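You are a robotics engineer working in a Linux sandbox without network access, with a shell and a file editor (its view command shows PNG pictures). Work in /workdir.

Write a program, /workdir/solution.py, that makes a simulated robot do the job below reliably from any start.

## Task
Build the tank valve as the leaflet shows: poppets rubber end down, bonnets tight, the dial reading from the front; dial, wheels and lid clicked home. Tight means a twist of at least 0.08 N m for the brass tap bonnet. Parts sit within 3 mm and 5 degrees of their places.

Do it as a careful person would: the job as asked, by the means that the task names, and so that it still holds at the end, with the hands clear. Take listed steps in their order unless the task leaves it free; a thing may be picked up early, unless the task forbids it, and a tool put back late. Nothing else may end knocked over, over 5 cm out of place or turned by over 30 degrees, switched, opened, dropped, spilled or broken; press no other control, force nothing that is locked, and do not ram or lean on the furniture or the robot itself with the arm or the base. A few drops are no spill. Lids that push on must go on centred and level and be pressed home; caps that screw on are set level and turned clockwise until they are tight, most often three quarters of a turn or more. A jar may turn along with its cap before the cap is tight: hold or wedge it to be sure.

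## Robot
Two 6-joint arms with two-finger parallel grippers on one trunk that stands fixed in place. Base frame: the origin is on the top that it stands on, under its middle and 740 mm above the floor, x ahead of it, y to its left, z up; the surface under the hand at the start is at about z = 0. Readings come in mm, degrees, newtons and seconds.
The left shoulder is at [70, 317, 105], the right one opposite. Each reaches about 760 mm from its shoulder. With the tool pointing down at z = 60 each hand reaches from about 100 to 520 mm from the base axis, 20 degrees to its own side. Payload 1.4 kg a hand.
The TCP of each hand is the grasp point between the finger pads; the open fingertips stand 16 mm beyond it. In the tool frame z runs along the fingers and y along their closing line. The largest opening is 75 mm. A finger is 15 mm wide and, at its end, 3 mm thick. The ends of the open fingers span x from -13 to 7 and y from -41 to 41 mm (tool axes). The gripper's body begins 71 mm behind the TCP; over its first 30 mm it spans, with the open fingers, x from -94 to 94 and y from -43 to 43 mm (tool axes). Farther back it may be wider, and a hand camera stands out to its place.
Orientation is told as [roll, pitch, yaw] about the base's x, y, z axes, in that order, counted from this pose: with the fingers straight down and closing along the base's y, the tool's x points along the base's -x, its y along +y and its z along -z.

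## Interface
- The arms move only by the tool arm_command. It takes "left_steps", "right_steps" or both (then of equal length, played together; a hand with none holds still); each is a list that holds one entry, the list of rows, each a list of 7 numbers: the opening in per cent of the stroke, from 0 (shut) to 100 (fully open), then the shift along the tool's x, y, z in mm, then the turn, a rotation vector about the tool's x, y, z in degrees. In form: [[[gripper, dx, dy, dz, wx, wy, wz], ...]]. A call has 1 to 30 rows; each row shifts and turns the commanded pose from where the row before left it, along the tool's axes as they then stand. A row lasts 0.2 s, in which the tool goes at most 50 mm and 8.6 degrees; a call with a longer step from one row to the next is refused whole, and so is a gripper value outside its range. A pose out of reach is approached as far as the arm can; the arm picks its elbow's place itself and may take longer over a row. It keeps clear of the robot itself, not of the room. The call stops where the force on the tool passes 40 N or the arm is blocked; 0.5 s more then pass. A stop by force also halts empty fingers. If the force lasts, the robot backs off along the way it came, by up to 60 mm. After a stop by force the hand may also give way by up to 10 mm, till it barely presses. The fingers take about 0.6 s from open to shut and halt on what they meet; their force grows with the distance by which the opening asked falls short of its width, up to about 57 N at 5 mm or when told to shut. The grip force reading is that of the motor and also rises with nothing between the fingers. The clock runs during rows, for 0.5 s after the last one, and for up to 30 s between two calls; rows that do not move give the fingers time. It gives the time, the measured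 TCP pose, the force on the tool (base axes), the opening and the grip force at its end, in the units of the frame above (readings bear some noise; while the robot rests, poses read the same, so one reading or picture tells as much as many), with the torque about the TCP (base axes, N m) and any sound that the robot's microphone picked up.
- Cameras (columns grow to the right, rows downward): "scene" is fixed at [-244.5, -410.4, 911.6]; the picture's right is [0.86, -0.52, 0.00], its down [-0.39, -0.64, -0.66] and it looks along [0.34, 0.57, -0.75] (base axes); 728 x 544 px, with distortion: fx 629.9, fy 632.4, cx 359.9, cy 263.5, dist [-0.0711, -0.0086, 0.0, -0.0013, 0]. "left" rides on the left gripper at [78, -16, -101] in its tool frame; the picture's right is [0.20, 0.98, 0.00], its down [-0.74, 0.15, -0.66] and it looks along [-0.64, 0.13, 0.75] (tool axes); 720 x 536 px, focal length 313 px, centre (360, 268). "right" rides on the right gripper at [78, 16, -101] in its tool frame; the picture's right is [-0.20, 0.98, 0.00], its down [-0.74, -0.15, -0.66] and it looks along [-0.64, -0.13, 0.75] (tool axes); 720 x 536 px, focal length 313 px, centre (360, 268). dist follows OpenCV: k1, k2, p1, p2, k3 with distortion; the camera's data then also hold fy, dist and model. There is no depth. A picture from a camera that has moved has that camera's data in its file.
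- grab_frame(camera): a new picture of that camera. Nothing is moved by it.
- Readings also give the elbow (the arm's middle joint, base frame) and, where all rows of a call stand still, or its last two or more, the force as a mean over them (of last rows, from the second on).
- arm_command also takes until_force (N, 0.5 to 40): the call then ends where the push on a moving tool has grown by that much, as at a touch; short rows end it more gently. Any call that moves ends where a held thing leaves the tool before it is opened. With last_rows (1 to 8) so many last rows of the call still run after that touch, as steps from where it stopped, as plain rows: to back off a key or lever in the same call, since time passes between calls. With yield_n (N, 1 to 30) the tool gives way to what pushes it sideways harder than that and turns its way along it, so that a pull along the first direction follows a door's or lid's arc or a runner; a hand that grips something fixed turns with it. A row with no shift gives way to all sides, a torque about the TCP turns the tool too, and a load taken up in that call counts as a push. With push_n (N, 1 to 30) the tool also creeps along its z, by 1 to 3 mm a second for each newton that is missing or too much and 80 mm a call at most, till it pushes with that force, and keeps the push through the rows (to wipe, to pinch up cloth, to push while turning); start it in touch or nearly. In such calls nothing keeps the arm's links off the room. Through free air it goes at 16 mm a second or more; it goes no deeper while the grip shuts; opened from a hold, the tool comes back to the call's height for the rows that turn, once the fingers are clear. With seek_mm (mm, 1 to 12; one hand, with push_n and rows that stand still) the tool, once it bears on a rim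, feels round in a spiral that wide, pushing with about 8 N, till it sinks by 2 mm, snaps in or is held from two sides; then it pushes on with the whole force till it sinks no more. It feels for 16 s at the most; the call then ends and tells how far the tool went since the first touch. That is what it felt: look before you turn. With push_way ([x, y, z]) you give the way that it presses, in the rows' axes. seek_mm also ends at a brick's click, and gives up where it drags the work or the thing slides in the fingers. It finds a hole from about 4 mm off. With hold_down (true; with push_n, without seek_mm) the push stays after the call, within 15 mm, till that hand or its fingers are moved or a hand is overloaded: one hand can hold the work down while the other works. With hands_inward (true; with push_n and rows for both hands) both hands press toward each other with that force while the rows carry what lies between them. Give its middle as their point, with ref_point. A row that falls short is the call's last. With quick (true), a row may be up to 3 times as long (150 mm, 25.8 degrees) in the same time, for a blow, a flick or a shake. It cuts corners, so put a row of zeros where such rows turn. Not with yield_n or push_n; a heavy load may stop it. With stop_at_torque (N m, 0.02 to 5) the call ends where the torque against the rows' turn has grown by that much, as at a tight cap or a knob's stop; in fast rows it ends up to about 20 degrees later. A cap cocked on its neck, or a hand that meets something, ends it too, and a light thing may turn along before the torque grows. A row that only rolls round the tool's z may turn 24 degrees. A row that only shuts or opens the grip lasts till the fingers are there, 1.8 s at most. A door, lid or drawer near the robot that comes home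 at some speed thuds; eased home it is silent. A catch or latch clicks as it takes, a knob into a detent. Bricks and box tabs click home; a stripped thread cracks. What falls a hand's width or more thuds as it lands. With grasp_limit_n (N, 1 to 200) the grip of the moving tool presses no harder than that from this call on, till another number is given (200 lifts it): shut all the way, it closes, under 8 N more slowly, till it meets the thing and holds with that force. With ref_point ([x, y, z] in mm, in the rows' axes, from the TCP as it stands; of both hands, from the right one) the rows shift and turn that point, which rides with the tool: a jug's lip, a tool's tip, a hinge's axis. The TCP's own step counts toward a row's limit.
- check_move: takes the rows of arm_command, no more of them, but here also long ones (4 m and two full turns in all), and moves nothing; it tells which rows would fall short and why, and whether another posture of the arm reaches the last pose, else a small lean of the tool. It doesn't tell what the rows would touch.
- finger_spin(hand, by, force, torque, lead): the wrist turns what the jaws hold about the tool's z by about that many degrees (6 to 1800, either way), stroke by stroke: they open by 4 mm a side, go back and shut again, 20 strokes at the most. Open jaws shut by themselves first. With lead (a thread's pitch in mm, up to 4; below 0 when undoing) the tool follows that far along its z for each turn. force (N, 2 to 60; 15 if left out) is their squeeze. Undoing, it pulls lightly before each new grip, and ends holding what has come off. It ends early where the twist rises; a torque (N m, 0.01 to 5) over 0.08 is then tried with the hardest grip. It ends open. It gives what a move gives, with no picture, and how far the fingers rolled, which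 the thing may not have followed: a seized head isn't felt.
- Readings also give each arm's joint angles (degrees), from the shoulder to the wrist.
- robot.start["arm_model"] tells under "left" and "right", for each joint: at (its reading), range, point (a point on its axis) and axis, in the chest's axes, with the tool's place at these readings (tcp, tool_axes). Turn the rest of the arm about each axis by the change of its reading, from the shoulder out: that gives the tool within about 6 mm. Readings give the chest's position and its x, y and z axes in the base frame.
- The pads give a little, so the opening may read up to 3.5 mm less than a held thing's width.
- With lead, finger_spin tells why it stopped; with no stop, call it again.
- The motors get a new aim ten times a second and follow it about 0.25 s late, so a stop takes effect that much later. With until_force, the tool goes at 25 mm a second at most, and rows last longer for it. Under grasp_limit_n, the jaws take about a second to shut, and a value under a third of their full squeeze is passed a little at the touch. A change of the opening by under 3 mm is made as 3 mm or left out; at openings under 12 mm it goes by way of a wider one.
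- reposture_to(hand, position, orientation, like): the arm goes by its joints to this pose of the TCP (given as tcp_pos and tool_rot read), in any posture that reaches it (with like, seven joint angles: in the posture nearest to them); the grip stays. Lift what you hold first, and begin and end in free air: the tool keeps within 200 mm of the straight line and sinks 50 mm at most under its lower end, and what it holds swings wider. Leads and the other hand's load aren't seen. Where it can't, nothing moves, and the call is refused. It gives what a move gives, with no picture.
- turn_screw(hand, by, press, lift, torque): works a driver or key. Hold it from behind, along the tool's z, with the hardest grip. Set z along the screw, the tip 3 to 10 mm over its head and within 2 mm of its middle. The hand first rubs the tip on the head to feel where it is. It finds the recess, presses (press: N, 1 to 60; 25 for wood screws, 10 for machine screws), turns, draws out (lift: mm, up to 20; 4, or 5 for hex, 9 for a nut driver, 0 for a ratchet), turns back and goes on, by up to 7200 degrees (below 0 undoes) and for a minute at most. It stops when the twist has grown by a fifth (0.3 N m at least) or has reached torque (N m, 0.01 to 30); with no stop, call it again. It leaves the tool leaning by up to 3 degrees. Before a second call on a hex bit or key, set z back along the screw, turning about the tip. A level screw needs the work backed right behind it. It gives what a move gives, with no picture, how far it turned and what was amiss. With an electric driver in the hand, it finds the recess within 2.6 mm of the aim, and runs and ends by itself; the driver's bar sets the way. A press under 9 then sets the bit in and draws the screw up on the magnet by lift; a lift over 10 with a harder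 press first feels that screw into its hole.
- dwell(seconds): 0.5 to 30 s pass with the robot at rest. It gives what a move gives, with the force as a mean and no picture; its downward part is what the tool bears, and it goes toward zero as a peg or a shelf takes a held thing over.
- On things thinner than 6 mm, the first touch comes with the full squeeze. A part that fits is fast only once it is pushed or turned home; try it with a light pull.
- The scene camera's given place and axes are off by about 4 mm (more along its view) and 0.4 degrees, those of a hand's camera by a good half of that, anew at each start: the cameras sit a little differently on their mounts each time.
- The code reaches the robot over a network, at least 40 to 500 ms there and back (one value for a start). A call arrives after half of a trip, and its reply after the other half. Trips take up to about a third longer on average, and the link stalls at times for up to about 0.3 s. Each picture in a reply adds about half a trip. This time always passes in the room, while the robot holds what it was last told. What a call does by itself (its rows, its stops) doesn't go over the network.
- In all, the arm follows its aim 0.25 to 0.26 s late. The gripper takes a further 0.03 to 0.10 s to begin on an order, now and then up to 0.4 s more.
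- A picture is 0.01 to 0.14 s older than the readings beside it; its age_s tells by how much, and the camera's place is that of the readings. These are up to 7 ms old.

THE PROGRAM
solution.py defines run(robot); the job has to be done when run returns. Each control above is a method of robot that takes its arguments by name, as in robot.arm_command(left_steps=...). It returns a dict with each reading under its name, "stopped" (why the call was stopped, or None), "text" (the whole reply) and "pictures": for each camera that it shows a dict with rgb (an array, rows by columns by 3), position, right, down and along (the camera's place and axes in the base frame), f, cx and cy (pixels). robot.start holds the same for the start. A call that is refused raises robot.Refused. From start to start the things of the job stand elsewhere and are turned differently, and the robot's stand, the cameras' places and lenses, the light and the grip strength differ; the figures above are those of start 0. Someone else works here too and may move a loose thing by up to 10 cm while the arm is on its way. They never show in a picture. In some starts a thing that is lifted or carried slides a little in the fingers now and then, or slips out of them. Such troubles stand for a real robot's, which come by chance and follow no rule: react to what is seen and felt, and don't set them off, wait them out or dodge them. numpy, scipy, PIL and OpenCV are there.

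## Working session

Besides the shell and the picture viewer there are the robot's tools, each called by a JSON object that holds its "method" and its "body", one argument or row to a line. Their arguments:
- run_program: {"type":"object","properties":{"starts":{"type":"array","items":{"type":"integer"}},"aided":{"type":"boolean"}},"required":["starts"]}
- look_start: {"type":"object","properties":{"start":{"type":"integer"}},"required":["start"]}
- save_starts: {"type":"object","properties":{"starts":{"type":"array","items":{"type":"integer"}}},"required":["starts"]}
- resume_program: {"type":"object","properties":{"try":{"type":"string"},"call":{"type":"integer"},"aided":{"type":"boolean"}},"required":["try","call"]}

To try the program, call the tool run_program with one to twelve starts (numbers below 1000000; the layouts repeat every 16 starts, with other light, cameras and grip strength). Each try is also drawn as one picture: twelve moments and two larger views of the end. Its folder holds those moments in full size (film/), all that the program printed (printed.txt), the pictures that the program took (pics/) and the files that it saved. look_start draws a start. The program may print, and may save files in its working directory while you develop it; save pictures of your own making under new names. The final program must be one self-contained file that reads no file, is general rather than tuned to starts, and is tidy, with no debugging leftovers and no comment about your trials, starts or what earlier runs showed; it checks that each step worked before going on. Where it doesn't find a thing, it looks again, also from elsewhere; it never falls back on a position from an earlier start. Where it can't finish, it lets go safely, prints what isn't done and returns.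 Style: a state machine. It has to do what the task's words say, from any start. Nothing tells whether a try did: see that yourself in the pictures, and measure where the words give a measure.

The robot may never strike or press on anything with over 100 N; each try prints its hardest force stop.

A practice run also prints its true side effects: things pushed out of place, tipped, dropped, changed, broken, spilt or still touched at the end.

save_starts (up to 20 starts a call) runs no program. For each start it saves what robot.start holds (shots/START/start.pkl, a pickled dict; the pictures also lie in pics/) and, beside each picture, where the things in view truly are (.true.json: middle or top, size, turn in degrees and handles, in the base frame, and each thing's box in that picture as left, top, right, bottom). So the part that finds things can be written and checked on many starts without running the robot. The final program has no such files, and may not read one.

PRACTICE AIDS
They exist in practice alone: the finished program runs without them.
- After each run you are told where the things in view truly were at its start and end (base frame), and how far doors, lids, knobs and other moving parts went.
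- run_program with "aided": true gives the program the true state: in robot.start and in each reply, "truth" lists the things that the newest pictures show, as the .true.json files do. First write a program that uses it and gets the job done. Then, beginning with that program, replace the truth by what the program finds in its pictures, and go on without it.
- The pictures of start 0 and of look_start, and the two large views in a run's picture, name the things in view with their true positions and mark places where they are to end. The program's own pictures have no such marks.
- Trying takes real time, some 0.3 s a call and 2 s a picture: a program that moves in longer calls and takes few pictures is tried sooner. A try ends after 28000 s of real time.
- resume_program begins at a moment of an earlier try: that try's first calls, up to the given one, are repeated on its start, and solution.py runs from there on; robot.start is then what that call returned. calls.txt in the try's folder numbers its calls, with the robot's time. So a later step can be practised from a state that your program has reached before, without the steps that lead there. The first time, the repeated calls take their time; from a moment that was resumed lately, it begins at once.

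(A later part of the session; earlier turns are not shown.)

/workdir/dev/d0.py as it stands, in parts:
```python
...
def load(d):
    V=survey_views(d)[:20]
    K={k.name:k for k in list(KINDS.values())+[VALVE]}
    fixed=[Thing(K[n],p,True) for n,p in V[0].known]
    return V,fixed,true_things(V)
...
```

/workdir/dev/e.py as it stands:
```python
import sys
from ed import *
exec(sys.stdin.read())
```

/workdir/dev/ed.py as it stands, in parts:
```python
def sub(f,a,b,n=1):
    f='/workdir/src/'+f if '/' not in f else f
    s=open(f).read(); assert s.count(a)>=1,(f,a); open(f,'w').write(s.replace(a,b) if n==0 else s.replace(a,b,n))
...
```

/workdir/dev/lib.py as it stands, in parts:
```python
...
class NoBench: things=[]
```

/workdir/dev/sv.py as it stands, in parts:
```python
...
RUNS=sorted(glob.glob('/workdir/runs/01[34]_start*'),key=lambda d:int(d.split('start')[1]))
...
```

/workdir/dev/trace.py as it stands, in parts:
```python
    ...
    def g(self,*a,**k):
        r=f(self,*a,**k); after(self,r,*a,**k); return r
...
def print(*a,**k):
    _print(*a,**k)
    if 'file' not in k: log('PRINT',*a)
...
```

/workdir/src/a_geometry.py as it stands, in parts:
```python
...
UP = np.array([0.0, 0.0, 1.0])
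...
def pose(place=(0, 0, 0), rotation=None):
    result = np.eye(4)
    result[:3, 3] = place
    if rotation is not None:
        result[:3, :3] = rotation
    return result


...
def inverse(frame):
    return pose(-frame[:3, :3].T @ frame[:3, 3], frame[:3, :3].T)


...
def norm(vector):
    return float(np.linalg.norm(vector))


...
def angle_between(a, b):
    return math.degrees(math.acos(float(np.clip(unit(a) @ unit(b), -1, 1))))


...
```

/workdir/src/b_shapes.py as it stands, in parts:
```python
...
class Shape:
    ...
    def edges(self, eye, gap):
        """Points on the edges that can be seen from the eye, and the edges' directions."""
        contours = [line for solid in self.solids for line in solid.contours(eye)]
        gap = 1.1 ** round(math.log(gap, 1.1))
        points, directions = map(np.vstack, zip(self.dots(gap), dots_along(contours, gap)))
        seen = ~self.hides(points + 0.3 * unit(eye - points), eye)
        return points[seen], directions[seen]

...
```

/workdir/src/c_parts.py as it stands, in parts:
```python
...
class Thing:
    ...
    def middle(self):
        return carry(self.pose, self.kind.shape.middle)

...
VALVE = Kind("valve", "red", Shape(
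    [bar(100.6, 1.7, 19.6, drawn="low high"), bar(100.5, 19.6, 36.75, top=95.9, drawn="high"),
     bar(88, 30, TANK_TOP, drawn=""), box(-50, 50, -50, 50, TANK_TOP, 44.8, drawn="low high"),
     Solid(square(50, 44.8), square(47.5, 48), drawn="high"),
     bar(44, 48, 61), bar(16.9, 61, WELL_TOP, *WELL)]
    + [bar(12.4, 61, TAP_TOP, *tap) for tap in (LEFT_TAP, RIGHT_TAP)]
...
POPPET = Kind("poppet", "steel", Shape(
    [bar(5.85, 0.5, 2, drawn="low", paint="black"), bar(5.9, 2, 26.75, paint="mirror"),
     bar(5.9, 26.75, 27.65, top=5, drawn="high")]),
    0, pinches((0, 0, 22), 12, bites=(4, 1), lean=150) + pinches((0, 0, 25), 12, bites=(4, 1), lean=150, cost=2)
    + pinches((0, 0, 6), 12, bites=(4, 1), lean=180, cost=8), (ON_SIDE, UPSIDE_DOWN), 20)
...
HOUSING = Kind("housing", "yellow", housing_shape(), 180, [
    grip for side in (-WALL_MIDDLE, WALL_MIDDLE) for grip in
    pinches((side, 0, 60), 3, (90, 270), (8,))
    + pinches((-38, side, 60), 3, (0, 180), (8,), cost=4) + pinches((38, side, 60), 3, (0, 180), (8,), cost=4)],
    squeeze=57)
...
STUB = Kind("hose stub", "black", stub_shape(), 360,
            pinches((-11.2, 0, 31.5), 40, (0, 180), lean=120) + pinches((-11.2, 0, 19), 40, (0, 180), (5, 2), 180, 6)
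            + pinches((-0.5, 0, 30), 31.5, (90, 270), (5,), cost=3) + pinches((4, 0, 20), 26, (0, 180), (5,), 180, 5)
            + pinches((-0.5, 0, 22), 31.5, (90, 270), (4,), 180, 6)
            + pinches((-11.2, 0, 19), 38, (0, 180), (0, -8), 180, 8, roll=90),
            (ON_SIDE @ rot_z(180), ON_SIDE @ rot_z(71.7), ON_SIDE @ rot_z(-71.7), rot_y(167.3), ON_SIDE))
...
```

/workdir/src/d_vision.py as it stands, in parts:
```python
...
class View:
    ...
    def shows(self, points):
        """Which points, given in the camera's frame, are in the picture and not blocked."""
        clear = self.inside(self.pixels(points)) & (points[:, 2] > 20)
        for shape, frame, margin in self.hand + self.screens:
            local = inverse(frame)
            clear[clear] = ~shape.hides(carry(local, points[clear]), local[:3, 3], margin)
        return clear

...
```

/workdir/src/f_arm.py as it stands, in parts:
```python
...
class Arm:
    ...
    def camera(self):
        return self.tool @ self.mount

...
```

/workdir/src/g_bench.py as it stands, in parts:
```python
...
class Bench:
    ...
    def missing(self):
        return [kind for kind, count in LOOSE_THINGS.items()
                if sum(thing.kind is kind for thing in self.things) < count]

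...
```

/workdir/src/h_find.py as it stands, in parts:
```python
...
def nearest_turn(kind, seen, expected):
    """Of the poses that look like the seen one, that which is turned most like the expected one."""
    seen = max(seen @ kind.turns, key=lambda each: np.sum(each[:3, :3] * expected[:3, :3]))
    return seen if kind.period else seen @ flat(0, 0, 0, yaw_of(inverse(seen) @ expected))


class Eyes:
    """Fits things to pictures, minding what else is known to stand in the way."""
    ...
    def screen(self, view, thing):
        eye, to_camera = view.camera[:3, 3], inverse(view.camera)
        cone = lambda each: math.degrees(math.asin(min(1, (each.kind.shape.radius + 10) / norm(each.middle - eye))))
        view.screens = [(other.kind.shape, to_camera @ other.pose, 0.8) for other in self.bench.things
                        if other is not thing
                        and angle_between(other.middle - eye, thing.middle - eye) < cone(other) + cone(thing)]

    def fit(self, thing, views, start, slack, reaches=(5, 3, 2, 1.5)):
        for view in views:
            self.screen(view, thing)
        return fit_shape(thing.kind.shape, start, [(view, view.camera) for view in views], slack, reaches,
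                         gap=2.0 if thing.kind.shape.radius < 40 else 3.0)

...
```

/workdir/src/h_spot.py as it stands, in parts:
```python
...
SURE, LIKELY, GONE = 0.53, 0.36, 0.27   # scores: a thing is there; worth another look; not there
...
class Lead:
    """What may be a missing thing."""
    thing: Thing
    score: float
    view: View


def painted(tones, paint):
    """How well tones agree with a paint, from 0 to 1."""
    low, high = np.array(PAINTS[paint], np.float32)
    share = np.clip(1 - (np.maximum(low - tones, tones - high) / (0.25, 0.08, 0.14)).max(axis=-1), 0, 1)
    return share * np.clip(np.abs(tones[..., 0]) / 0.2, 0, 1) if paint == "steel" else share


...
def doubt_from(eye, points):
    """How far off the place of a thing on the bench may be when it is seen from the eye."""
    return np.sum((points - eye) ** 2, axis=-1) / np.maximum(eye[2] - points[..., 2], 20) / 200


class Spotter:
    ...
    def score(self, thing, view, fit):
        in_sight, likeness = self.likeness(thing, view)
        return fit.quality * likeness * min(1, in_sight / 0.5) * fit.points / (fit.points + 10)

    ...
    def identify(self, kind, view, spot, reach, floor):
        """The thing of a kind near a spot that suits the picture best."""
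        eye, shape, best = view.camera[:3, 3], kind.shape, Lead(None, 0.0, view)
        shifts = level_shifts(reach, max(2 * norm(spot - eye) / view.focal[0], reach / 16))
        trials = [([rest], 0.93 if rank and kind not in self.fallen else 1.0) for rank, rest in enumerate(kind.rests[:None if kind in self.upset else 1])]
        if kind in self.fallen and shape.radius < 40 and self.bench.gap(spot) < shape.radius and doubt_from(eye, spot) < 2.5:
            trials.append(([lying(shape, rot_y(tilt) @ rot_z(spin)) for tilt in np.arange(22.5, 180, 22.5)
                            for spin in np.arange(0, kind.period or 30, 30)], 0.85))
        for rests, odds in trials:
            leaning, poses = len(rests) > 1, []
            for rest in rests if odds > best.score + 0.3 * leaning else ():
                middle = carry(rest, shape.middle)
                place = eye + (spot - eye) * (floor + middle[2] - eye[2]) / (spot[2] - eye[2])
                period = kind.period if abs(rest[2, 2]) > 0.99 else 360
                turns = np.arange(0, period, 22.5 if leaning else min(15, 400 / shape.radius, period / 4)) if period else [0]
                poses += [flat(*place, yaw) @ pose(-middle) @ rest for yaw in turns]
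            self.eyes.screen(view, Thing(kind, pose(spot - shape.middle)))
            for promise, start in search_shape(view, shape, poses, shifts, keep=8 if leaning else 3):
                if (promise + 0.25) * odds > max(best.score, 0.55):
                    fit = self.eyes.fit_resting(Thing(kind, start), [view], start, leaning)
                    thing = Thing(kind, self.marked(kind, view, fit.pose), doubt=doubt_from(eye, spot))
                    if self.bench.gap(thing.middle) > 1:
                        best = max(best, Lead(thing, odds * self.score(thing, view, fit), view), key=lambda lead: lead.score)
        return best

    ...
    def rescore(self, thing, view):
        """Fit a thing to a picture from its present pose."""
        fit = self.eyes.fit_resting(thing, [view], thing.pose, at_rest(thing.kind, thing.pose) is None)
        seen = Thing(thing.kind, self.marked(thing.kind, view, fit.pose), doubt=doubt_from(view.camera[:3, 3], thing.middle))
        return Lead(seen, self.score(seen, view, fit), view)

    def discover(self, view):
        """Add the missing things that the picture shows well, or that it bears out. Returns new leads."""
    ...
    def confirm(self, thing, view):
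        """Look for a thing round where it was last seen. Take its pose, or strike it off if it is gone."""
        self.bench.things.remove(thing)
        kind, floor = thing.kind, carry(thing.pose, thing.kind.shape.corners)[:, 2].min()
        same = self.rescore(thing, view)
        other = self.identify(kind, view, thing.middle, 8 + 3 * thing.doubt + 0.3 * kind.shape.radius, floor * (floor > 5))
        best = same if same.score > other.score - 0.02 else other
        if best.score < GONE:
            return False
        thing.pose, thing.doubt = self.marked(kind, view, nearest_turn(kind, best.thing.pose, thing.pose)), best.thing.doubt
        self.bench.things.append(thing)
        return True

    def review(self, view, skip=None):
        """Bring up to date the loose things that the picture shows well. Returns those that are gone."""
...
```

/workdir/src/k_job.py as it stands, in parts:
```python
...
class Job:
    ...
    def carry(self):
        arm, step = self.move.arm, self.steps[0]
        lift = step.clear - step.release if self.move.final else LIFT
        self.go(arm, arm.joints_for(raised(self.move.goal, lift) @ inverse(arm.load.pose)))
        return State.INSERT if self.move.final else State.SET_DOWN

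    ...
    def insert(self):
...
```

```bash
cd /workdir && cat dev/lib.py dev/d9.py dev/d12.py dev/d13.py dev/sv.py dev/d0.py dev/dr.py dev/show.py dev/brief.sh dev/mklay.py; ls runs
```

```text
"""loads src/*.py into this namespace + dev helpers"""
import glob,json,pickle,os,sys,time
for _f in sorted(glob.glob('/workdir/src/*.py')):
    exec(compile(open(_f).read(),_f,'exec'))
np.set_printoptions(precision=2, suppress=True, linewidth=220)
def loadpic(f):
    d=json.load(open(f[:-4]+'.json')); d['rgb']=cv2.imread(f)[...,::-1].copy(); return d
def overlay(view,items,crop=None,sc=3,gamma=0.8,pad=12,size=None):
    """items: (shape, placed in camera frame[, colour])"""
    outs=[view.outline(it[0],it[1],gap=4/sc)[1] for it in items]
    if crop is None:
        a=np.vstack(outs)
        if len(a)==0: a=np.array([[360,200.]])
        crop=np.r_[np.maximum(a.min(0)-pad,0),np.minimum(a.max(0)+pad,view.rgb.shape[1::-1])].astype(int)
    crop=np.array(crop)
    if size: sc=size/max(crop[2]-crop[0],crop[3]-crop[1])
    im=cv2.resize(view.rgb[crop[1]:crop[3],crop[0]:crop[2],::-1],None,fx=sc,fy=sc,interpolation=cv2.INTER_CUBIC if sc>=1 else cv2.INTER_AREA)
    im=(255*(im/255.)**gamma).astype(np.uint8)
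    for it,px in zip(items,outs):
        for u in (px-crop[:2]+.5)*sc-.5:
            x,y=int(round(u[0])),int(round(u[1]))
            if 0<=x<im.shape[1] and 0<=y<im.shape[0]: im[y,x]=it[2] if len(it)>2 else (255,255,0)
    return im
def montage(ims,cols,out,labels=None):
    H=max(i.shape[0] for i in ims);W=max(i.shape[1] for i in ims)
    M=np.zeros(((len(ims)+cols-1)//cols*H,cols*W,3),np.uint8)
    for k,i in enumerate(ims):
        M[k//cols*H:k//cols*H+i.shape[0],k%cols*W:k%cols*W+i.shape[1]]=i
        if labels: cv2.putText(M,str(labels[k]),(k%cols*W+2,k//cols*H+12),0,0.42,(0,255,255),1)
    cv2.imwrite(out,M)
def truth(st):
    T={}
    for f in glob.glob(f'/workdir/shots/{st}/pics/*.true.json'):
        for t in json.load(open(f))['things']: T[t['name'],tuple(t['centre'])]=t
    return list(T.values())
def mkview(d):
    v=View(dict(rgb=d['rgb'],f=313,cx=360,cy=268,right=[1,0,0],down=[0,1,0],along=[0,0,1],position=[0,0,0]))
    v.camera=d['camera']; v.joints=d['joints']; v.hand=[(gripper_shape(round(d['width'])),inverse(d['mount']),1.5)]; v.tag=d['tag']; v.h=d['h']
    return v
def cropat(v,p,rmm,size=260,g=0.7):
    c=v.project(np.array([p],float))[0]; r=rmm*313/norm(v.camera[:3,3]-p)
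    M=np.array([[-2*r/size,0,c[0]+r],[0,-2*r/size,c[1]+r]])
    im=cv2.warpAffine(v.rgb[...,::-1],M,(size,size),flags=cv2.INTER_CUBIC|cv2.WARP_INVERSE_MAP)
    return (255*(im/255.)**g).astype(np.uint8)
class FakeRobot:
    def __init__(s,st): s.start=pickle.load(open(f'/workdir/shots/{st}/start.pkl','rb'))
def recal(path,st,log=False):
    """redo the calibration of a data.pkl; returns data with new cameras"""
    D=pickle.load(open(path,'rb')); r=FakeRobot(st%16); arms=[Arm(r,'left'),Arm(r,'right')]; valve=Thing(VALVE,D['valve']); cal=Calibration(arms,valve)
    for a in arms: a.sightings=list(D['cal'][a.name][1]); a.tcp_seen=D['cal'][a.name][2]
    t=time.time(); cal.errors=least_squares(cal.misses,cal.errors,loss='soft_l1',f_scale=2,x_scale=cal.SPREAD,ftol=1e-3).x; m=cal.misses(cal.errors)
    if log: print('cal %.2fs'%(time.time()-t),'cost',(m**2).sum().round(),len(m)-len(cal.errors),cal.errors.round(2))
    for d in D['views']:
        a=arms[d['h']=='right']; d['camera']=a.frames(d['joints'])[-1][0]@a.mount; d['mount']=a.mount
    D['valve']=valve.pose; D['arms']=arms
    return D
KINDS={'tap poppet':POPPET,'brass tap bonnet':BONNET,'gauge magnet rotor':ROTOR,'level dial':DIAL,'red hand wheel':RED_WHEEL,'green hand wheel':GREEN_WHEEL,'yellow valve housing':HOUSING,'vent hose stub':STUB,'clear housing lid':LID,'small drilled block':BLOCK,'tank valve leaflet':LEAFLET}
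def thing_of(t):
    k=KINDS[t['name']]; base=flat(*t['centre'][:2],t['foot_top_z'][0],t['yaw']+{DIAL:90,HOUSING:90,LEAFLET:90}.get(k,0))
    if t['tilt']>45: base=base@k.rests[1]
    return Thing(k,base,k is LEAFLET)
def picfiles(d):
    calls=[int(l.split()[0]) for l in open(d+'/calls.txt') if 'grab_frame' in l]
    fs=sorted((f for f in glob.glob(d+'/pics/*.png') if not os.path.basename(f).startswith('000')),key=lambda f:int(os.path.basename(f).split('_')[0]))
    if len(calls)!=len(fs): print('pics',len(fs),'calls',len(calls))
    return dict(zip(calls,fs))
def logged_view(d,call):
    x=[x for x in pickle.load(open(d+'/fits.pkl','rb'))['fits'] if x['call']==call][0]
    v=View(loadpic(picfiles(d)[call])); v.camera=x['camera']; v.hand=[(gripper_shape(round(x['width'])),inverse(x['mount']),1.5)]
    return v
class NoBench: things=[]
"""evaluate discovery on the drop dataset"""
from dr import *
from multiprocessing import Pool
def bench_of(x):
    b=Bench([]); b.things=[Thing(K[n],p,s) for n,p,s in x['things']]; b.valve=b.things[1]; return b
def go(g):
    t=g[-1]['truth']; kind=K[g[0]['what']]; c=np.array(t['centre'],float); b=bench_of(g[0]); b.missing=lambda:[kind] if len(b.things)==n else []; n=len(b.things)
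    S=Spotter(b,Eyes(b)); S.upset.add(kind); S.fallen.add(kind); out=f"{g[0]['run']}/{g[0]['call']} {kind.name:11s} z{c[2]:.0f} t{t['tilt']:3d} "; t0=time.time(); ok=False
    for k,x in enumerate(g):
        v=dview(x); L=S.discover(v)
        if len(b.things)>n:
            th=b.things[-1]; e=norm(th.middle-c); tl=angle_between(th.pose[:3,2],UP); dt=abs(tl-t['tilt']); dt=min(dt,abs(180-tl-t['tilt'])) if kind is ROTOR else dt
            ok=e<7 and dt<10
            out+=f" view{k} err {th.middle-c} tilt {tl:.0f} {'' if ok else 'WRONG'}"; 
            conf=[]
            for y in g[k+1:]:
                p=th.pose; r=S.confirm(th,dview(y)); 
                if not r: b.things.append(th)
                d=to_step(inverse(p)@th.pose); conf.append((r,round(norm(th.middle-c)),round(norm(d[3:])))); ok&=r and norm(d[3:])<12
            out+=f" conf {conf}"
            break
        out+=' ['+' '.join(f"{l.score:.2f}@{norm(l.thing.middle-c):.0f}" for l in L)+']'
    else: out+=' NOT FOUND'
    return ok and k==0,out+' %.0fs'%(time.time()-t0)
if __name__=='__main__':
    G=[g for g in drops() if eval(sys.argv[1] if len(sys.argv)>1 else '1',dict(w=g[0]['what'],t=g[-1]['truth'],id=f"{g[0]['run']}/{g[0]['call']}"))]; n=0
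    with Pool(2) as p:
        for ok,o in p.imap(go,G):
            n+=ok
            if not ok or len(sys.argv)>2: print(o)
    print(n,'of',len(G),'at once')
"""per-rest scores at the true place"""
from d9 import *
def unexpl(S,v,th):
    placed=inverse(v.camera)@th.pose; S.eyes.screen(v,th); _,px,_=v.outline(th.kind.shape,placed,1.5)
    if len(px)<10: return 1
    m=np.zeros(v.rgb.shape[:2],np.uint8); cv2.fillConvexPoly(m,cv2.convexHull(px.astype(np.int32)),1)
    n=np.zeros_like(m)
    for u in px.round().astype(int): cv2.circle(n,tuple(u.tolist()),2,1,-1)
    e=edge_maps(v,0).max(axis=0)
    return (e*m*(1-n)).sum()/max((e*m).sum(),1)
def go(g):
    t=g[-1]['truth']; kind=K[g[0]['what']]; c=np.array(t['centre'],float); out=[]
    b=bench_of(g[0]); S=Spotter(b,Eyes(b)); S.upset.add(kind); R=kind.rests
    for x in g:
        v=dview(x); row=[]
        for r in R:
            kind.rests=[r]; l=S.identify(kind,v,c,10,0)
            if l.thing: f=S.eyes.fit_resting(l.thing,[v],l.thing.pose); row.append((l.score,f.points,unexpl(S,v,l.thing),l.thing.pose,S.likeness(l.thing,v)[0],f.quality))
            else: row.append((0,1,1,None,0,0))
        kind.rests=R; out.append((f"{x['run']}/{x['call']}",kind.name,c[2],t['tilt'],row))
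    return out
if __name__=='__main__':
    G=[g for g in drops() if g[-1]['truth']['centre'][2]<25 and g[0]['what'] not in('poppet','lid','housing') and g[0]['call'] not in(86,187)]
    with Pool(2) as p: pickle.dump(sum(p.map(go,G),[]),open('/tmp/rests.pkl','wb'))
import pickle,numpy as np
D=pickle.load(open('/tmp/rests.pkl','rb'))
def right(name,z,tilt):
    if name=='hose stub': return [0] if tilt<10 else [4] if tilt>150 else [1,5] if z<16.5 else [2,3]
    if name=='rotor': return [1] if 45<tilt<135 else [0]
    return [0] if tilt<10 else [1] if tilt<135 else [2]
for a,b in ((0,0),(.15,0),(.3,0),(.5,0),(0,.5),(0,1),(0,1.5),(.15,1),(.3,1)):
    bad=[];m=[]
    for id,name,z,tilt,row in D:
        ok=right(name,z,tilt); r=np.array([s*n**a*np.exp(-b*u) for s,n,u,*_ in row])
        if max(row[i][0] for i in ok)<0.4: continue
        mm=np.log(r[ok].max()/max(np.delete(r,ok).max(),1e-3)); m.append(mm)
        if mm<0: bad.append(f'{id} {name[:5]} {ok[0]}>{r.argmax()}')
    print(a,b,len(m),'margin pct',np.percentile(m,[3,10,25]).round(2),bad)
from lib import *
def survey_views(d,upto=999):
    P=picfiles(d); out=[]
    for x in pickle.load(open(d+'/fits.pkl','rb'))['fits']:
        if x['tag']!='survey' or x['call']>upto: continue
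        v=View(loadpic(P[x['call']])); v.camera=x['camera']; v.hand=[(gripper_shape(round(x['width'])),inverse(x['mount']),1.5)]
        v.truth=x['truth']; v.call=x['call']; v.known=x['things']; out.append(v)
    return out
RUNS=sorted(glob.glob('/workdir/runs/01[34]_start*'),key=lambda d:int(d.split('start')[1]))
if __name__=='__main__':
    V=survey_views(sys.argv[1]); idx=[int(a) for a in sys.argv[2:]]
    montage([V[i].rgb[::-1,::-1,::-1].copy() for i in idx],2,'v/a.png',[V[i].call for i in idx])
"""dataset of survey views with refined true things -> dev/ds.pkl (without images)"""
from sv import *
def true_things(V):
    T={}
    for v in V:
        for t in v.truth:
            if t['foot_top_z'][0]<35 and KINDS[t['name']] is not LEAFLET and not any(k[0]==t['name'] and norm(np.array(k[1])-t['centre'])<10 for k in T): T[t['name'],tuple(t['centre'])]=t
    return [thing_of(t) for t in T.values()]
def load(d):
    V=survey_views(d)[:20]
    K={k.name:k for k in list(KINDS.values())+[VALVE]}
    fixed=[Thing(K[n],p,True) for n,p in V[0].known]
    return V,fixed,true_things(V)
if __name__=='__main__':
    kind=eval(sys.argv[1]); ims=[];labs=[]
    rng=np.random.default_rng(int(sys.argv[2]) if len(sys.argv)>2 else 0)
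    for d in RUNS:
        V,fixed,T=load(d); b=NoBench(); b.things=fixed+T; E=Eyes(b); got=[]
        for v in V:
            for t in T:
                if t.kind is not kind: continue
                E.screen(v,t); dist=norm(t.middle-v.camera[:3,3])
                if v.shows(carry(inverse(v.camera)@t.pose,t.kind.shape.corners)).mean()>0.95 and dist<520: got.append((v,t,dist))
        for i in rng.permutation(len(got))[:int(os.environ.get("N",6))]:
            v,t,dist=got[i]; ims.append(cropat(v,t.middle,kind.shape.radius*1.5+12,size=120,g=.8)); labs.append(f"{d.split('start')[1]}/{v.call} {dist:.0f}")
    montage(ims,12,'v/a.png',labs)
"""drop dataset"""
from lib import *
K={k.name:k for k in list(KINDS.values())+[VALVE,STAND]}
def drops(pat='/workdir/runs/016_*'):
    out=[]
    for d in sorted(glob.glob(pat)):
        P=picfiles(d); G={}
        for x in pickle.load(open(d+'/fits.pkl','rb'))['fits']:
            if x['tag']=='drop': x['file']=P[x['call']]; x['run']=d[-3:]; G.setdefault(x['id'],[]).append(x)
        out+=[g for g in G.values() if g[-1]['truth']]
    return out
def dview(x):
    v=View(loadpic(x['file'])); v.camera=x['camera']; v.hand=[(gripper_shape(round(x['width'])),inverse(x['mount']),1.5)]; v.joints=np.zeros(6); v.call=x['call']; return v
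if __name__=='__main__':
    ims=[];labs=[]
    for g in drops():
        t=g[-1]['truth']; w=g[0]['what']
        if eval(sys.argv[1]):
            for x in g: ims.append(cropat(dview(x),np.array(t['centre'],float),K[w].shape.radius+12,size=125,g=.8)); labs.append(f"{x['run']}/{x['call']}")
    montage(ims,12,sys.argv[2] if len(sys.argv)>2 else 'v/a.png',labs)
"""show.py run_dir [calls or a-b ...] : overlay the logged fits on the pictures"""
from lib import *
d=sys.argv[1]; F=pickle.load(open(d+'/fits.pkl','rb'))['fits']
want=set(); size=int(os.environ.get('SZ',370)); R=os.environ.get('R')
for a in sys.argv[2:]:
    a=a.split('-'); want|=set(range(int(a[0]),int(a[-1])+1))
K={k.name:k for k in list(KINDS.values())+[VALVE]}; ims=[];labs=[]
for c,f in picfiles(d).items():
    if c not in want: continue
    v=View(loadpic(f)); fs=[x for x in F if x["call"]==c and x["kind"]]
    if fs: v.hand=[(gripper_shape(round(fs[0]['width'])),inverse(fs[0]['mount']),1.5)]
    items=[(K[x['kind']].shape,inverse(x['camera'])@x['pose'],(0,255,255) if x['tag']=='base' else (255,255,0)) for x in fs if not(os.environ.get('NOBASE') and x['tag']=='base')]
    main=[x for x in fs if x['tag']!='base']
    if main:
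        p=carry(inverse(main[0]['camera'])@main[0]['pose'],K[main[0]['kind']].shape.middle); u=v.pixels(p); r=(float(R) if R else K[main[0]['kind']].shape.radius*1.1+22)*313/norm(p)
    else: u=np.array([360,200.]); r=float(R)*2 if R else 130
    crop=np.r_[np.clip(u-r,0,(700,516)),np.clip(u+r,20,(720,536))].astype(int)
    if os.environ.get('RAW'): items=[]
    ims.append(overlay(v,items,crop,size=size,gamma=.7)[::-1,::-1]); labs.append(f'{c} '+' '.join(f"{x['tag']} {x['q']:.2f}" for x in fs))
montage(ims,min(len(ims),1500//size),'v/a.png',labs)
#!/bin/bash
# brief.sh run_dir [from_call] [to_call]
awk -v a=${2:-0} -v b=${3:-9999} '{c=substr($2,2)+0; if (c>=a && c<=b) print}' $1/log.txt | grep -v "lag mm\|base off\|in hand\|FOUND\| base valve\| base housing" | sed 's/stopped in row \([0-9]*\) ([a-z]* hand): the force on the tool changed by as much as was asked/STOP\1/; s/{.until_force.: \([0-9.]*\)}/u\1/; s/  */ /g' | cut -c1-${W:-170}
from d0 import *
L={}
for st,d in enumerate(RUNS):
    V,fixed,T=load(d); 
    for t in truth(st):
        th=thing_of(t)
        if th.kind is not LEAFLET and not any(x.kind is th.kind and norm(x.middle-th.middle)<15 for x in T): T.append(th)
    L[st]=[(t.kind.name,t.pose) for t in fixed+T]; print(st,to_step(fixed[0].pose),to_step(fixed[1].pose),len(T))
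pickle.dump(L,open('dev/layouts.pkl','wb'))
002_start10
004_start4
005_start4
006_start8
007_start13
007_start8
007_start9
008_start0
008_start8
009_start8
010_start4
010_start9
011_start4
011_start9
012_start4
012_start9
013_start1
013_start2
013_start4
013_start8
014_start0
014_start10
014_start11
014_start12
014_start13
014_start14
014_start15
014_start3
014_start5
014_start6
014_start7
014_start9
015_start100
015_start101
015_start102
015_start104
015_start96
015_start97
015_start98
015_start99
016_start114
016_start115
016_start117
016_start119
016_start120
016_start121
016_start123
016_start125
017_start8
017_start9
```

```bash
cd /workdir && python3 dev/e.py <<'E'
sub('h_spot.py','''    score: float
    view: View

''','''    score: float
    view: View
    points: int = 0     # on its outline

    @property
    def rank(self):
        """Of two readings of one blot, the better is that which explains more edges."""
        return self.score * self.points ** 0.3

''')
sub('h_spot.py','''                        best = max(best, Lead(thing, odds * self.score(thing, view, fit), view), key=lambda lead: lead.score)''',
'''                        lead = Lead(thing, odds * self.score(thing, view, fit), view, fit.points)
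                        best = lead if lead.rank > best.rank else best''')
sub('h_spot.py','''return Lead(seen, self.score(seen, view, fit), view)''','''return Lead(seen, self.score(seen, view, fit), view, fit.points)''')
sub('h_spot.py','''best = same if same.score > other.score - 0.02 else other''','''best = same if same.rank > 0.93 * other.rank else other''')
sub('h_find.py','''    seen = max(seen @ kind.turns, key=lambda each: np.sum(each[:3, :3] * expected[:3, :3]))
''','''    turns = np.vstack([kind.turns, kind.turns @ kind.end_over_end]) if kind is POPPET else kind.turns
    seen = max(seen @ turns, key=lambda each: np.sum(each[:3, :3] * expected[:3, :3]))
''')
E
cat > dev/d14.py <<'E'
"""discovery on the survey views of runs 013/014 (aided; truth known) and 015"""
from d0 import *
from multiprocessing import Pool
def go(d):
    V,fixed,T=load(d); b=Bench([]); b.things=list(fixed); b.valve=[t for t in fixed if t.kind is VALVE][0]
    S=Spotter(b,Eyes(b)); t0=time.time(); out=[d.split('/')[-1]]; first={}; nl=[]
    for k,v in enumerate(V):
        if k==14: S.upset|=set(b.missing())
        gone=S.review(v); 
        if gone: out.append(f'   view {k} GONE {[(g.kind.name,g.middle.round()) for g in gone]}')
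        L=S.discover(v); nl.append(len(L))
        for t in b.things: first.setdefault(t,k)
    for t in b.things[len(fixed):]:
        c=[x for x in T if x.kind is t.kind]; x=min(c,key=lambda x:norm(x.middle-t.middle),default=None)
        e=norm(x.middle-t.middle) if x else 999; dt=abs(angle_between(t.pose[:3,2],UP)-angle_between(x.pose[:3,2],UP)) if x else 0
        if e>6 or dt>10: out.append(f'   WRONG {t.kind.name} {t.middle} view {first[t]} e {e:.0f} dt {dt:.0f} doubt {t.doubt:.1f}')
    out[0]+=f' {len(V)} views {time.time()-t0:.0f}s leads {nl} missing {[k.name for k in b.missing()]} first {[first[t] for t in b.things[len(fixed):]]}'
    return '\n'.join(out)
if __name__=='__main__':
    with Pool(2) as p:
        for o in p.imap(go,[RUNS[int(a)] for a in sys.argv[1:]] or RUNS): print(o,flush=True)
E
time OMP_NUM_THREADS=1 python3 dev/d14.py
```

```text
014_start0 20 views 29s leads [0, 0, 0, 4, 1, 1, 0, 3, 4, 3, 4, 0, 1, 0, 1, 0, 0, 0, 0, 0] missing [] first [0, 1, 2, 2, 2, 4, 8, 14, 15, 15, 15, 15, 0]
013_start1 20 views 37s leads [2, 5, 1, 0, 0, 1, 0, 1, 1, 2, 1, 0, 1, 1, 1, 0, 0, 0, 0, 0] missing [] first [0, 0, 1, 1, 6, 6, 10, 13, 14, 14, 14, 15, 17]
013_start2 20 views 30s leads [2, 0, 0, 0, 1, 0, 3, 3, 3, 0, 0, 0, 0, 3, 0, 0, 0, 0, 0, 0] missing [] first [0, 1, 1, 1, 1, 2, 5, 5, 6, 14, 14, 14, 15]
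014_start3 20 views 30s leads [1, 4, 3, 0, 1, 1, 2, 2, 1, 2, 0, 0, 0, 2, 0, 0, 0, 0, 0, 0] missing [] first [0, 0, 1, 1, 1, 4, 5, 2, 8, 12, 14, 15, 15]
013_start4 20 views 34s leads [3, 3, 1, 0, 1, 1, 1, 2, 3, 0, 2, 0, 2, 1, 0, 0, 0, 0, 0, 0] missing [] first [0, 0, 0, 1, 2, 2, 6, 1, 14, 6, 15, 15, 15]
014_start5 20 views 23s leads [5, 1, 1, 1, 0, 1, 0, 0, 0, 0, 0, 1, 0, 4, 1, 0, 0, 0, 0, 0] missing [] first [0, 0, 1, 1, 2, 3, 3, 11, 14, 14, 14, 3, 19]
014_start6 20 views 35s leads [3, 5, 3, 0, 0, 0, 2, 3, 2, 3, 0, 0, 0, 1, 0, 0, 0, 0, 0, 0] missing [] first [0, 1, 2, 4, 4, 8, 6, 14, 14, 14, 15, 17, 6]
014_start7 20 views 26s leads [1, 1, 1, 0, 0, 2, 1, 3, 2, 0, 0, 0, 2, 1, 0, 0, 0, 0, 0, 0] missing [] first [0, 0, 0, 0, 1, 4, 0, 1, 14, 14, 14, 14, 15]
013_start8 20 views 38s leads [2, 3, 2, 1, 2, 0, 0, 2, 2, 2, 1, 0, 3, 1, 1, 0, 0, 0, 0, 0] missing [] first [0, 0, 1, 1, 2, 3, 5, 3, 10, 14, 15, 15, 15]
014_start9 20 views 22s leads [3, 2, 3, 1, 0, 1, 0, 2, 2, 1, 0, 0, 1, 1, 0, 1, 0, 0, 0, 0] missing [] first [0, 0, 0, 1, 1, 1, 2, 3, 3, 7, 9, 15, 19]
014_start10 20 views 27s leads [3, 6, 2, 2, 0, 0, 0, 3, 0, 0, 0, 0, 1, 0, 0, 0, 0, 0, 0, 0] missing [] first [1, 1, 3, 3, 4, 7, 11, 12, 2, 14, 14, 14, 14]
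   WRONG hose stub [ 633.09 -110.81   18.85] view 4 e 22 dt 0 doubt 3.0
014_start11 20 views 29s leads [3, 2, 5, 2, 0, 2, 2, 1, 2, 0, 0, 1, 2, 2, 0, 1, 0, 0, 0, 0] missing [] first [1, 1, 1, 1, 1, 6, 7, 8, 1, 15, 3, 16, 17]
014_start12 20 views 26s leads [1, 3, 2, 0, 0, 1, 0, 3, 2, 0, 0, 1, 0, 0, 1, 0, 0, 0, 0, 0] missing [] first [0, 0, 1, 1, 1, 1, 2, 6, 11, 12, 14, 16, 17]
014_start13 20 views 36s leads [6, 0, 2, 3, 0, 0, 2, 1, 2, 1, 1, 0, 3, 1, 1, 1, 0, 0, 0, 0] missing [] first [0, 0, 0, 1, 2, 3, 4, 4, 4, 14, 15, 15, 17]
014_start14 20 views 25s leads [1, 4, 2, 1, 0, 1, 4, 0, 1, 0, 2, 0, 0, 0, 0, 1, 0, 0, 0, 0] missing ['housing', 'poppet'] first [0, 0, 1, 1, 7, 9, 10, 0, 14, 14, 14]
014_start15 20 views 25s leads [1, 0, 4, 1, 0, 1, 3, 2, 2, 0, 0, 0, 1, 0, 0, 0, 0, 0, 0, 0] missing [] first [0, 0, 1, 1, 4, 4, 5, 1, 3, 5, 12, 14, 15]
real	4m12.817s
user	7m51.236s
sys	0m3.702s
```

```bash
cd /workdir && cat > /tmp/q.py <<'E'
import sys; sys.path.insert(0,'dev')
from d0 import *
for i in (14,10):
    V,fixed,T=load(RUNS[i]); b=NoBench(); b.things=fixed+T; E=Eyes(b)
    print([(t.kind.name,t.middle.round()) for t in T])
    for t in T:
        if t.kind in (HOUSING,POPPET) if i==14 else t.kind is STUB:
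            for k,v in enumerate(V):
                E.screen(v,t); s=v.shows(carry(inverse(v.camera)@t.pose,t.kind.shape.corners)).mean()
                if s>0.3: print(t.kind.name,t.middle.round(),k,v.call,'%.2f'%s,'doubt %.1f'%doubt_from(v.camera[:3,3],t.middle))
E
OMP_NUM_THREADS=1 python3 /tmp/q.py; grep -n "GONE\|confirm\|Setback\|PRINT" runs/015_start96/log.txt | head -30;  grep -n "GONE\|confirm\|Setback\|PRINT" runs/015_start104/log.txt | head -30
```

```text
[('poppet', array([128., -10.,  24.])), ('poppet', array([109., -45.,  24.])), ('rotor', array([336., -13.,  10.])), ('housing', array([  83., -614.,   38.])), ('hose stub', array([ 409., -454.,   19.])), ('hose stub', array([ 267., -313.,   19.])), ('bonnet', array([173., 106.,  16.])), ('red wheel', array([341., -84.,   8.])), ('bonnet', array([380., 244.,  11.])), ('green wheel', array([ 149., -208.,    8.])), ('lid', array([480., 112.,  13.])), ('drilled block', array([118., -27.,  11.])), ('dial', array([265., 206.,   8.]))]
poppet [128. -10.  24.] 10 28 0.50 doubt 4.8
poppet [109. -45.  24.] 1 9 0.50 doubt 4.3
poppet [109. -45.  24.] 10 28 0.50 doubt 4.3
housing [  83. -614.   38.] 1 9 1.00 doubt 15.3
housing [  83. -614.   38.] 2 11 0.52 doubt 15.0
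housing [  83. -614.   38.] 15 40 1.00 doubt 5.6
[('poppet', array([ 372., -285.,   24.])), ('poppet', array([ 408., -304.,   24.])), ('rotor', array([ 254., -361.,   10.])), ('housing', array([753.,  14.,  38.])), ('hose stub', array([ 615., -125.,   19.])), ('hose stub', array([ 750., -116.,   19.])), ('bonnet', array([ 221., -121.,   16.])), ('red wheel', array([318., -23.,   8.])), ('bonnet', array([ 121., -170.,   11.])), ('green wheel', array([ 313., -101.,    8.])), ('dial', array([109., -92.,   8.])), ('lid', array([221., 137.,  13.])), ('drilled block', array([ 390., -294.,   11.]))]
hose stub [ 615. -125.   19.] 0 7 0.35 doubt 3.6
hose stub [ 615. -125.   19.] 3 14 0.54 doubt 3.1
hose stub [ 615. -125.   19.] 4 16 0.59 doubt 2.7
hose stub [ 615. -125.   19.] 5 18 0.48 doubt 2.9
hose stub [ 615. -125.   19.] 6 20 0.45 doubt 3.4
hose stub [ 615. -125.   19.] 7 23 0.71 doubt 2.8
hose stub [ 615. -125.   19.] 9 27 0.58 doubt 2.9
hose stub [ 615. -125.   19.] 10 29 0.46 doubt 3.8
hose stub [ 615. -125.   19.] 11 31 0.38 doubt 4.2
hose stub [ 615. -125.   19.] 12 33 0.49 doubt 3.1
hose stub [ 615. -125.   19.] 17 44 0.51 doubt 3.7
hose stub [ 750. -116.   19.] 0 7 0.43 doubt 6.0
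hose stub [ 750. -116.   19.] 3 14 1.00 doubt 4.8
hose stub [ 750. -116.   19.] 4 16 1.00 doubt 4.8
hose stub [ 750. -116.   19.] 5 18 1.00 doubt 5.1
hose stub [ 750. -116.   19.] 6 20 0.63 doubt 5.5
hose stub [ 750. -116.   19.] 7 23 1.00 doubt 4.6
hose stub [ 750. -116.   19.] 9 27 1.00 doubt 4.8
hose stub [ 750. -116.   19.] 10 29 1.00 doubt 6.4
hose stub [ 750. -116.   19.] 11 31 1.00 doubt 7.0
hose stub [ 750. -116.   19.] 12 33 1.00 doubt 5.0
hose stub [ 750. -116.   19.] 13 35 0.67 doubt 6.5
hose stub [ 750. -116.   19.] 17 44 1.00 doubt 5.1
66: 145 c38     confirm bonnet True at [267.6 513.1  11.1] tilt 90 yaw -171 doubt 1.5 scores [0.62, 0.62, 0.62, 0.41]
82:1375 c44     confirm drilled block True at [162.1 436.1  11.5] tilt 0 yaw 107 doubt 1.3 scores [0.75, 0.75, 0.75, 0.34]
123:1407 c64     confirm housing True at [380.9  -2.5  38.1] tilt 1 yaw 101 doubt 1.6 scores [0.73, 0.73, 0.73, 0.49]
153:1427 c78     confirm poppet True at [156.6 455.8  23.8] tilt 0 yaw -0 doubt 1.0 scores [0.47, 0.46]
258:1485 c126 PRINT Setback: the right arm did not arrive (stopped in row 9 (right hand): the arm was blocked (forearm on something outside); the commanded pose is now the measured one)
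272:1493 c132 PRINT The right poppet is nowhere to be seen.
276:1494 c133 PRINT Not done: right poppet, left bonnet, right bonnet, rotor, dial, red wheel, green wheel, housing, left hose stub, right hose stub, lid
45:  57 c34     confirm red wheel True at [160.5  90.8   8.1] tilt 0 yaw 18 doubt 1.4 scores [0.69, 0.68, 0.68, 0.68]
48:  60 c34     confirm housing True at [ 423.1 -243.    37.4] tilt 0 yaw 161 doubt 2.1 scores [0.73, 0.73, 0.73, 0.73]
54:  84 c34     confirm green wheel True at [463.5 196.4   8.1] tilt 0 yaw 6 doubt 1.9 scores [0.74, 0.74, 0.74, 0.72]
160:1432 c81     confirm poppet True at [304.2 208.2  23.8] tilt 0 yaw 0 doubt 1.0 scores [0.55, 0.54]
161:1433 c81     confirm drilled block True at [314.5 191.3  11.1] tilt 0 yaw 122 doubt 1.1 scores [0.73, 0.73, 0.73, 0.63]
263:1478 c125 PRINT Setback: the left arm did not arrive (None)
306:1505 c146 PRINT The right poppet is nowhere to be seen.
310:1506 c147 PRINT Not done: right poppet, left bonnet, right bonnet, rotor, dial, red wheel, green wheel, housing, left hose stub, right hose stub, lid
```

```bash
cd /workdir && diff bak/src_015/e_robot.py src/e_robot.py; diff bak/src_015/g_bench.py src/g_bench.py | head -80; diff bak/src_015/f_arm.py src/f_arm.py; W=260 dev/brief.sh runs/015_start96 118 133; W=260 dev/brief.sh runs/015_start104 118 130
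```

```text
6c6
< JOINT_LOW = np.array([-148.0, -88, 2, -88, 2, -118])
---
> JOINT_LOW = np.array([-148.0, -88, 17, -88, 2, -118])
7c7
< WALL_BEHIND_VALVE = 440.0
---
> BENCH_LOW, BENCH_HIGH = (-380.0, -770.0), (440.0, 680.0)    # from the valve; walls are behind and to the right
41,42c41,43
<         """Which points lie where loose things can be: before the wall, and not behind the leaflet."""
<         inside = carry(inverse(self.valve.pose), points)[..., 0] < WALL_BEHIND_VALVE - 20
---
>         """Which points lie where loose things can be: on the bench, and not behind the leaflet."""
>         places = carry(inverse(self.valve.pose), points)[..., :2]
>         inside = ((places - 10 > BENCH_LOW) & (places + 10 < BENCH_HIGH)).all(axis=-1)
47a49,69
>     def floor(self, points):
>         """The height of the bench, or of the known things on it, under each point."""
>         places = np.reshape(points, (-1, 3)) * (1, 1, 0)
>         heights = np.zeros(len(places))
>         for thing in self.things:
>             if thing.kind not in (STAND, LEAFLET) and (thing.seated or thing.kind is BLOCK):
>                 local, shape = inverse(thing.pose), thing.kind.shape
>                 near = np.flatnonzero(np.linalg.norm((places - thing.middle)[:, :2], axis=1) < shape.radius)
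>                 for solid in shape.solids:
>                     shares = solid.crossing(carry(local, places[near]), carry(local, thing.middle + UP * 1e5), 0.0)
>                     heights[near] = np.maximum(heights[near], shares * 1e5)
>         return heights.reshape(np.shape(points)[:-1])
> 
>     def carries(self, support, thing):
>         """Whether a thing lies on the valve or the block, or against it."""
>         return (support.seated and support.kind is not LEAFLET or support.kind is BLOCK) and support.kind.shape.distance(
>             carry(inverse(support.pose), thing.middle[None]))[0] < thing.kind.shape.radius
> 
>     def gap(self, point, skip=()):
>         return self.gaps(np.r_[point, 0][None], skip)
> 
64c86
<         """For each row of balls, the least gap to the things and to the wall."""
---
>         """For each row of balls, the least gap to the things and to the walls."""
68,69c90,91
<             gaps = np.minimum(gaps, WALL_BEHIND_VALVE - radii
<                               - carry(inverse(self.valve.pose), centres)[:, 0])
---
>             x, y, _ = carry(inverse(self.valve.pose), centres).T
>             gaps = np.minimum(gaps, np.minimum(BENCH_HIGH[0] - x, y - BENCH_LOW[1]) - radii)
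115,117c137,138
<     def route(self, arm, goal):
<         """Waypoints from where the arm is to the goal, with as much room as is to be had."""
<         start, width = arm.joints, max(arm.width, arm.opening)
---
>     def usual_routes(self, arm, goal):
>         """Lists of waypoints to a goal: straight, by way of greater heights, and with the arm folded."""
120c141
<             first, last = self.risen(arm, start, height), self.risen(arm, goal, height)
---
>             first, last = self.risen(arm, arm.joints, height), self.risen(arm, goal, height)
122d142
<         first, last = self.risen(arm, start, 200), self.risen(arm, goal, 200)
125a146,179
>         return routes
> 
>     def detour(self, start, goal, free):
>         """Waypoints round what is in the way, from random trees that grow from both ends till they meet."""
>         trees = [[[start]], [[goal]]]
>         lowest, highest = np.min([start, goal, PARKED], axis=0) - 15, np.max([start, goal, PARKED], axis=0) + 15
>         for count in range(300):
>             target = np.clip(self.dice.uniform(lowest - count / 4, highest + count / 4), JOINT_LOW + 8, JOINT_HIGH - 8)
>             for tree in trees[::1 if count % 2 else -1]:
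>                 chain = tree[np.abs([chain[-1] - target for chain in tree]).sum(axis=1).argmin()]
>                 path = joint_path([chain[-1], target], 2.5)
>                 clear = np.r_[free(path), False].argmin()
>                 target = target if clear == len(path) else path[int(0.8 * clear)]
>                 tree.append(chain + [target])
>             if clear == len(path):
>                 points, route = trees[0][-1] + trees[1][-1][::-1], [start]
>                 while route[-1] is not goal:
>                     route.append(next((point for point in points[:0:-1]
>                                        if free(joint_path([route[-1], point], 2.5)).all()), goal))
>                 return route[1:]
>         return [goal]
> 
>     def route(self, arm, goal):
125c125
<         effort = np.r_[0, np.cumsum(effort + 1e-6)]
---
>         effort = np.r_[0, np.cumsum(effort + 1e-6)] * (1.6 if self.load else 1.0)
1475 c118 view 118 leads [('poppet', 0.59, [328.0, 669.0]), ('poppet', 0.48, [163.0, 416.0])] missing ['poppet']
1476 c119 view 119 leads [] missing ['poppet']
1476 c119 SURVEY
1478 c120 arm r 5 t358 tcp [298.3, 6.5, 149.0] F [0.5, 0.8, 0.0] w 14.4
1479 c121 view 121 leads [] missing ['poppet']
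1479 c121 SURVEY
1480 c122 arm r 8 t362 tcp [267.7, 7.5, 161.1] F [-0.4, -1.0, -0.7] w 14.4
1481 c123 view 123 leads [] missing ['poppet']
1481 c123 SURVEY
1483 c124 arm r 17 t367 tcp [494.9, -325.2, 198.1] F [-0.1, -0.1, 0.6] w 14.4
1484 c125 view 125 leads [] missing ['poppet']
1484 c125 SURVEY
1485 c126 arm r 12 t370 tcp [372.3, -484.8, 204.4] F [0.4, 2.2, -1.0] w 14.4 the right forearm leant on something, up to 33 N stops so far: 1 stopped in row 9 (right hand): the arm was blocked (forearm on something outside); the commanded pose is now the measu
1485 c126 PRINT Setback: the right arm did not arrive (stopped in row 9 (right hand): the arm was blocked (forearm on something outside); the commanded pose is now the measured one)
1485 c126 RECOVER
1485 c126 SURVEY
1486 c127 arm r 11 t374 tcp [290.2, -301.7, 428.8] F [0.5, -0.2, -1.5] w 14.4 the right forearm leant on something, up to 9 N stops so far: 1
1488 c128 arm l 20 t378 tcp [115.5, -255.1, 239.1] F [1.0, -2.8, 0.3] w 15.2 stops so far: 1
1489 c129 view 129 leads [] missing ['poppet']
1489 c129 SURVEY
1491 c130 arm l 17 t384 tcp [584.5, 74.1, 242.4] F [2.7, -0.6, 0.1] w 15.2 stops so far: 1
1492 c131 arm l 17 t388 tcp [519.9, 662.2, 205.1] F [-2.0, -2.6, -1.0] w 15.2 stops so far: 1
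1493 c132 view 132 leads [] missing ['poppet']
1493 c132 SURVEY
1493 c132 PRINT The right poppet is nowhere to be seen.
1493 c132 FINISH
1494 c133 arm l 16 t393 tcp [284.7, 297.9, 433.7] F [1.3, 1.0, 0.3] w 15.2 stops so far: 1
1494 c133 PRINT Not done: right poppet, left bonnet, right bonnet, rotor, dial, red wheel, green wheel, housing, left hose stub, right hose stub, lid
1469 c118 view 118 leads [] missing ['poppet']
1469 c118 SURVEY
1470 c119 arm l 11 t308 tcp [284.3, 297.1, 431.1] F [0.4, 0.5, -0.5] w 15.0
1472 c120 arm r 18 t313 tcp [50.8, 145.7, 263.1] F [-0.6, -1.3, -1.0] w 15.0
1473 c121 view 121 leads [] missing ['poppet']
1473 c121 SURVEY
1475 c122 arm r 18 t319 tcp [282.8, -300.3, 430.9] F [-0.6, 0.5, -1.0] w 15.0
1476 c123 arm l 16 t323 tcp [186.2, -124.1, 187.4] F [0.5, -0.1, 0.5] w 15.0
1477 c124 view 124 leads [] missing ['poppet']
1477 c124 SURVEY
1478 c125 arm l 10 t327 tcp [441.2, -70.0, 180.1] F [-0.2, -0.3, -0.6] w 15.0 left hand out of reach, approached as far as the arm can: row 8 (row 8: the arm can't take that pose from this posture; short by 11.0 mm and 2.0 degrees)
1478 c125 PRINT Setback: the left arm did not arrive (None)
1478 c125 RECOVER
1478 c125 SURVEY
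1479 c126 arm l 5 t329 tcp [493.7, 25.9, 158.5] F [2.3, -1.3, 1.3] w 15.0
1480 c127 view 127 leads [] missing ['poppet']
1482 c128 view 128 leads [] missing ['poppet']
1482 c128 SURVEY
1483 c129 arm l 14 t335 tcp [287.7, 298.4, 430.1] F [-0.3, -0.9, -1.1] w 15.0
1484 c130 arm r 14 t338 tcp [501.5, -572.8, 189.4] F [0.3, -0.9, -0.3] w 15.0
```

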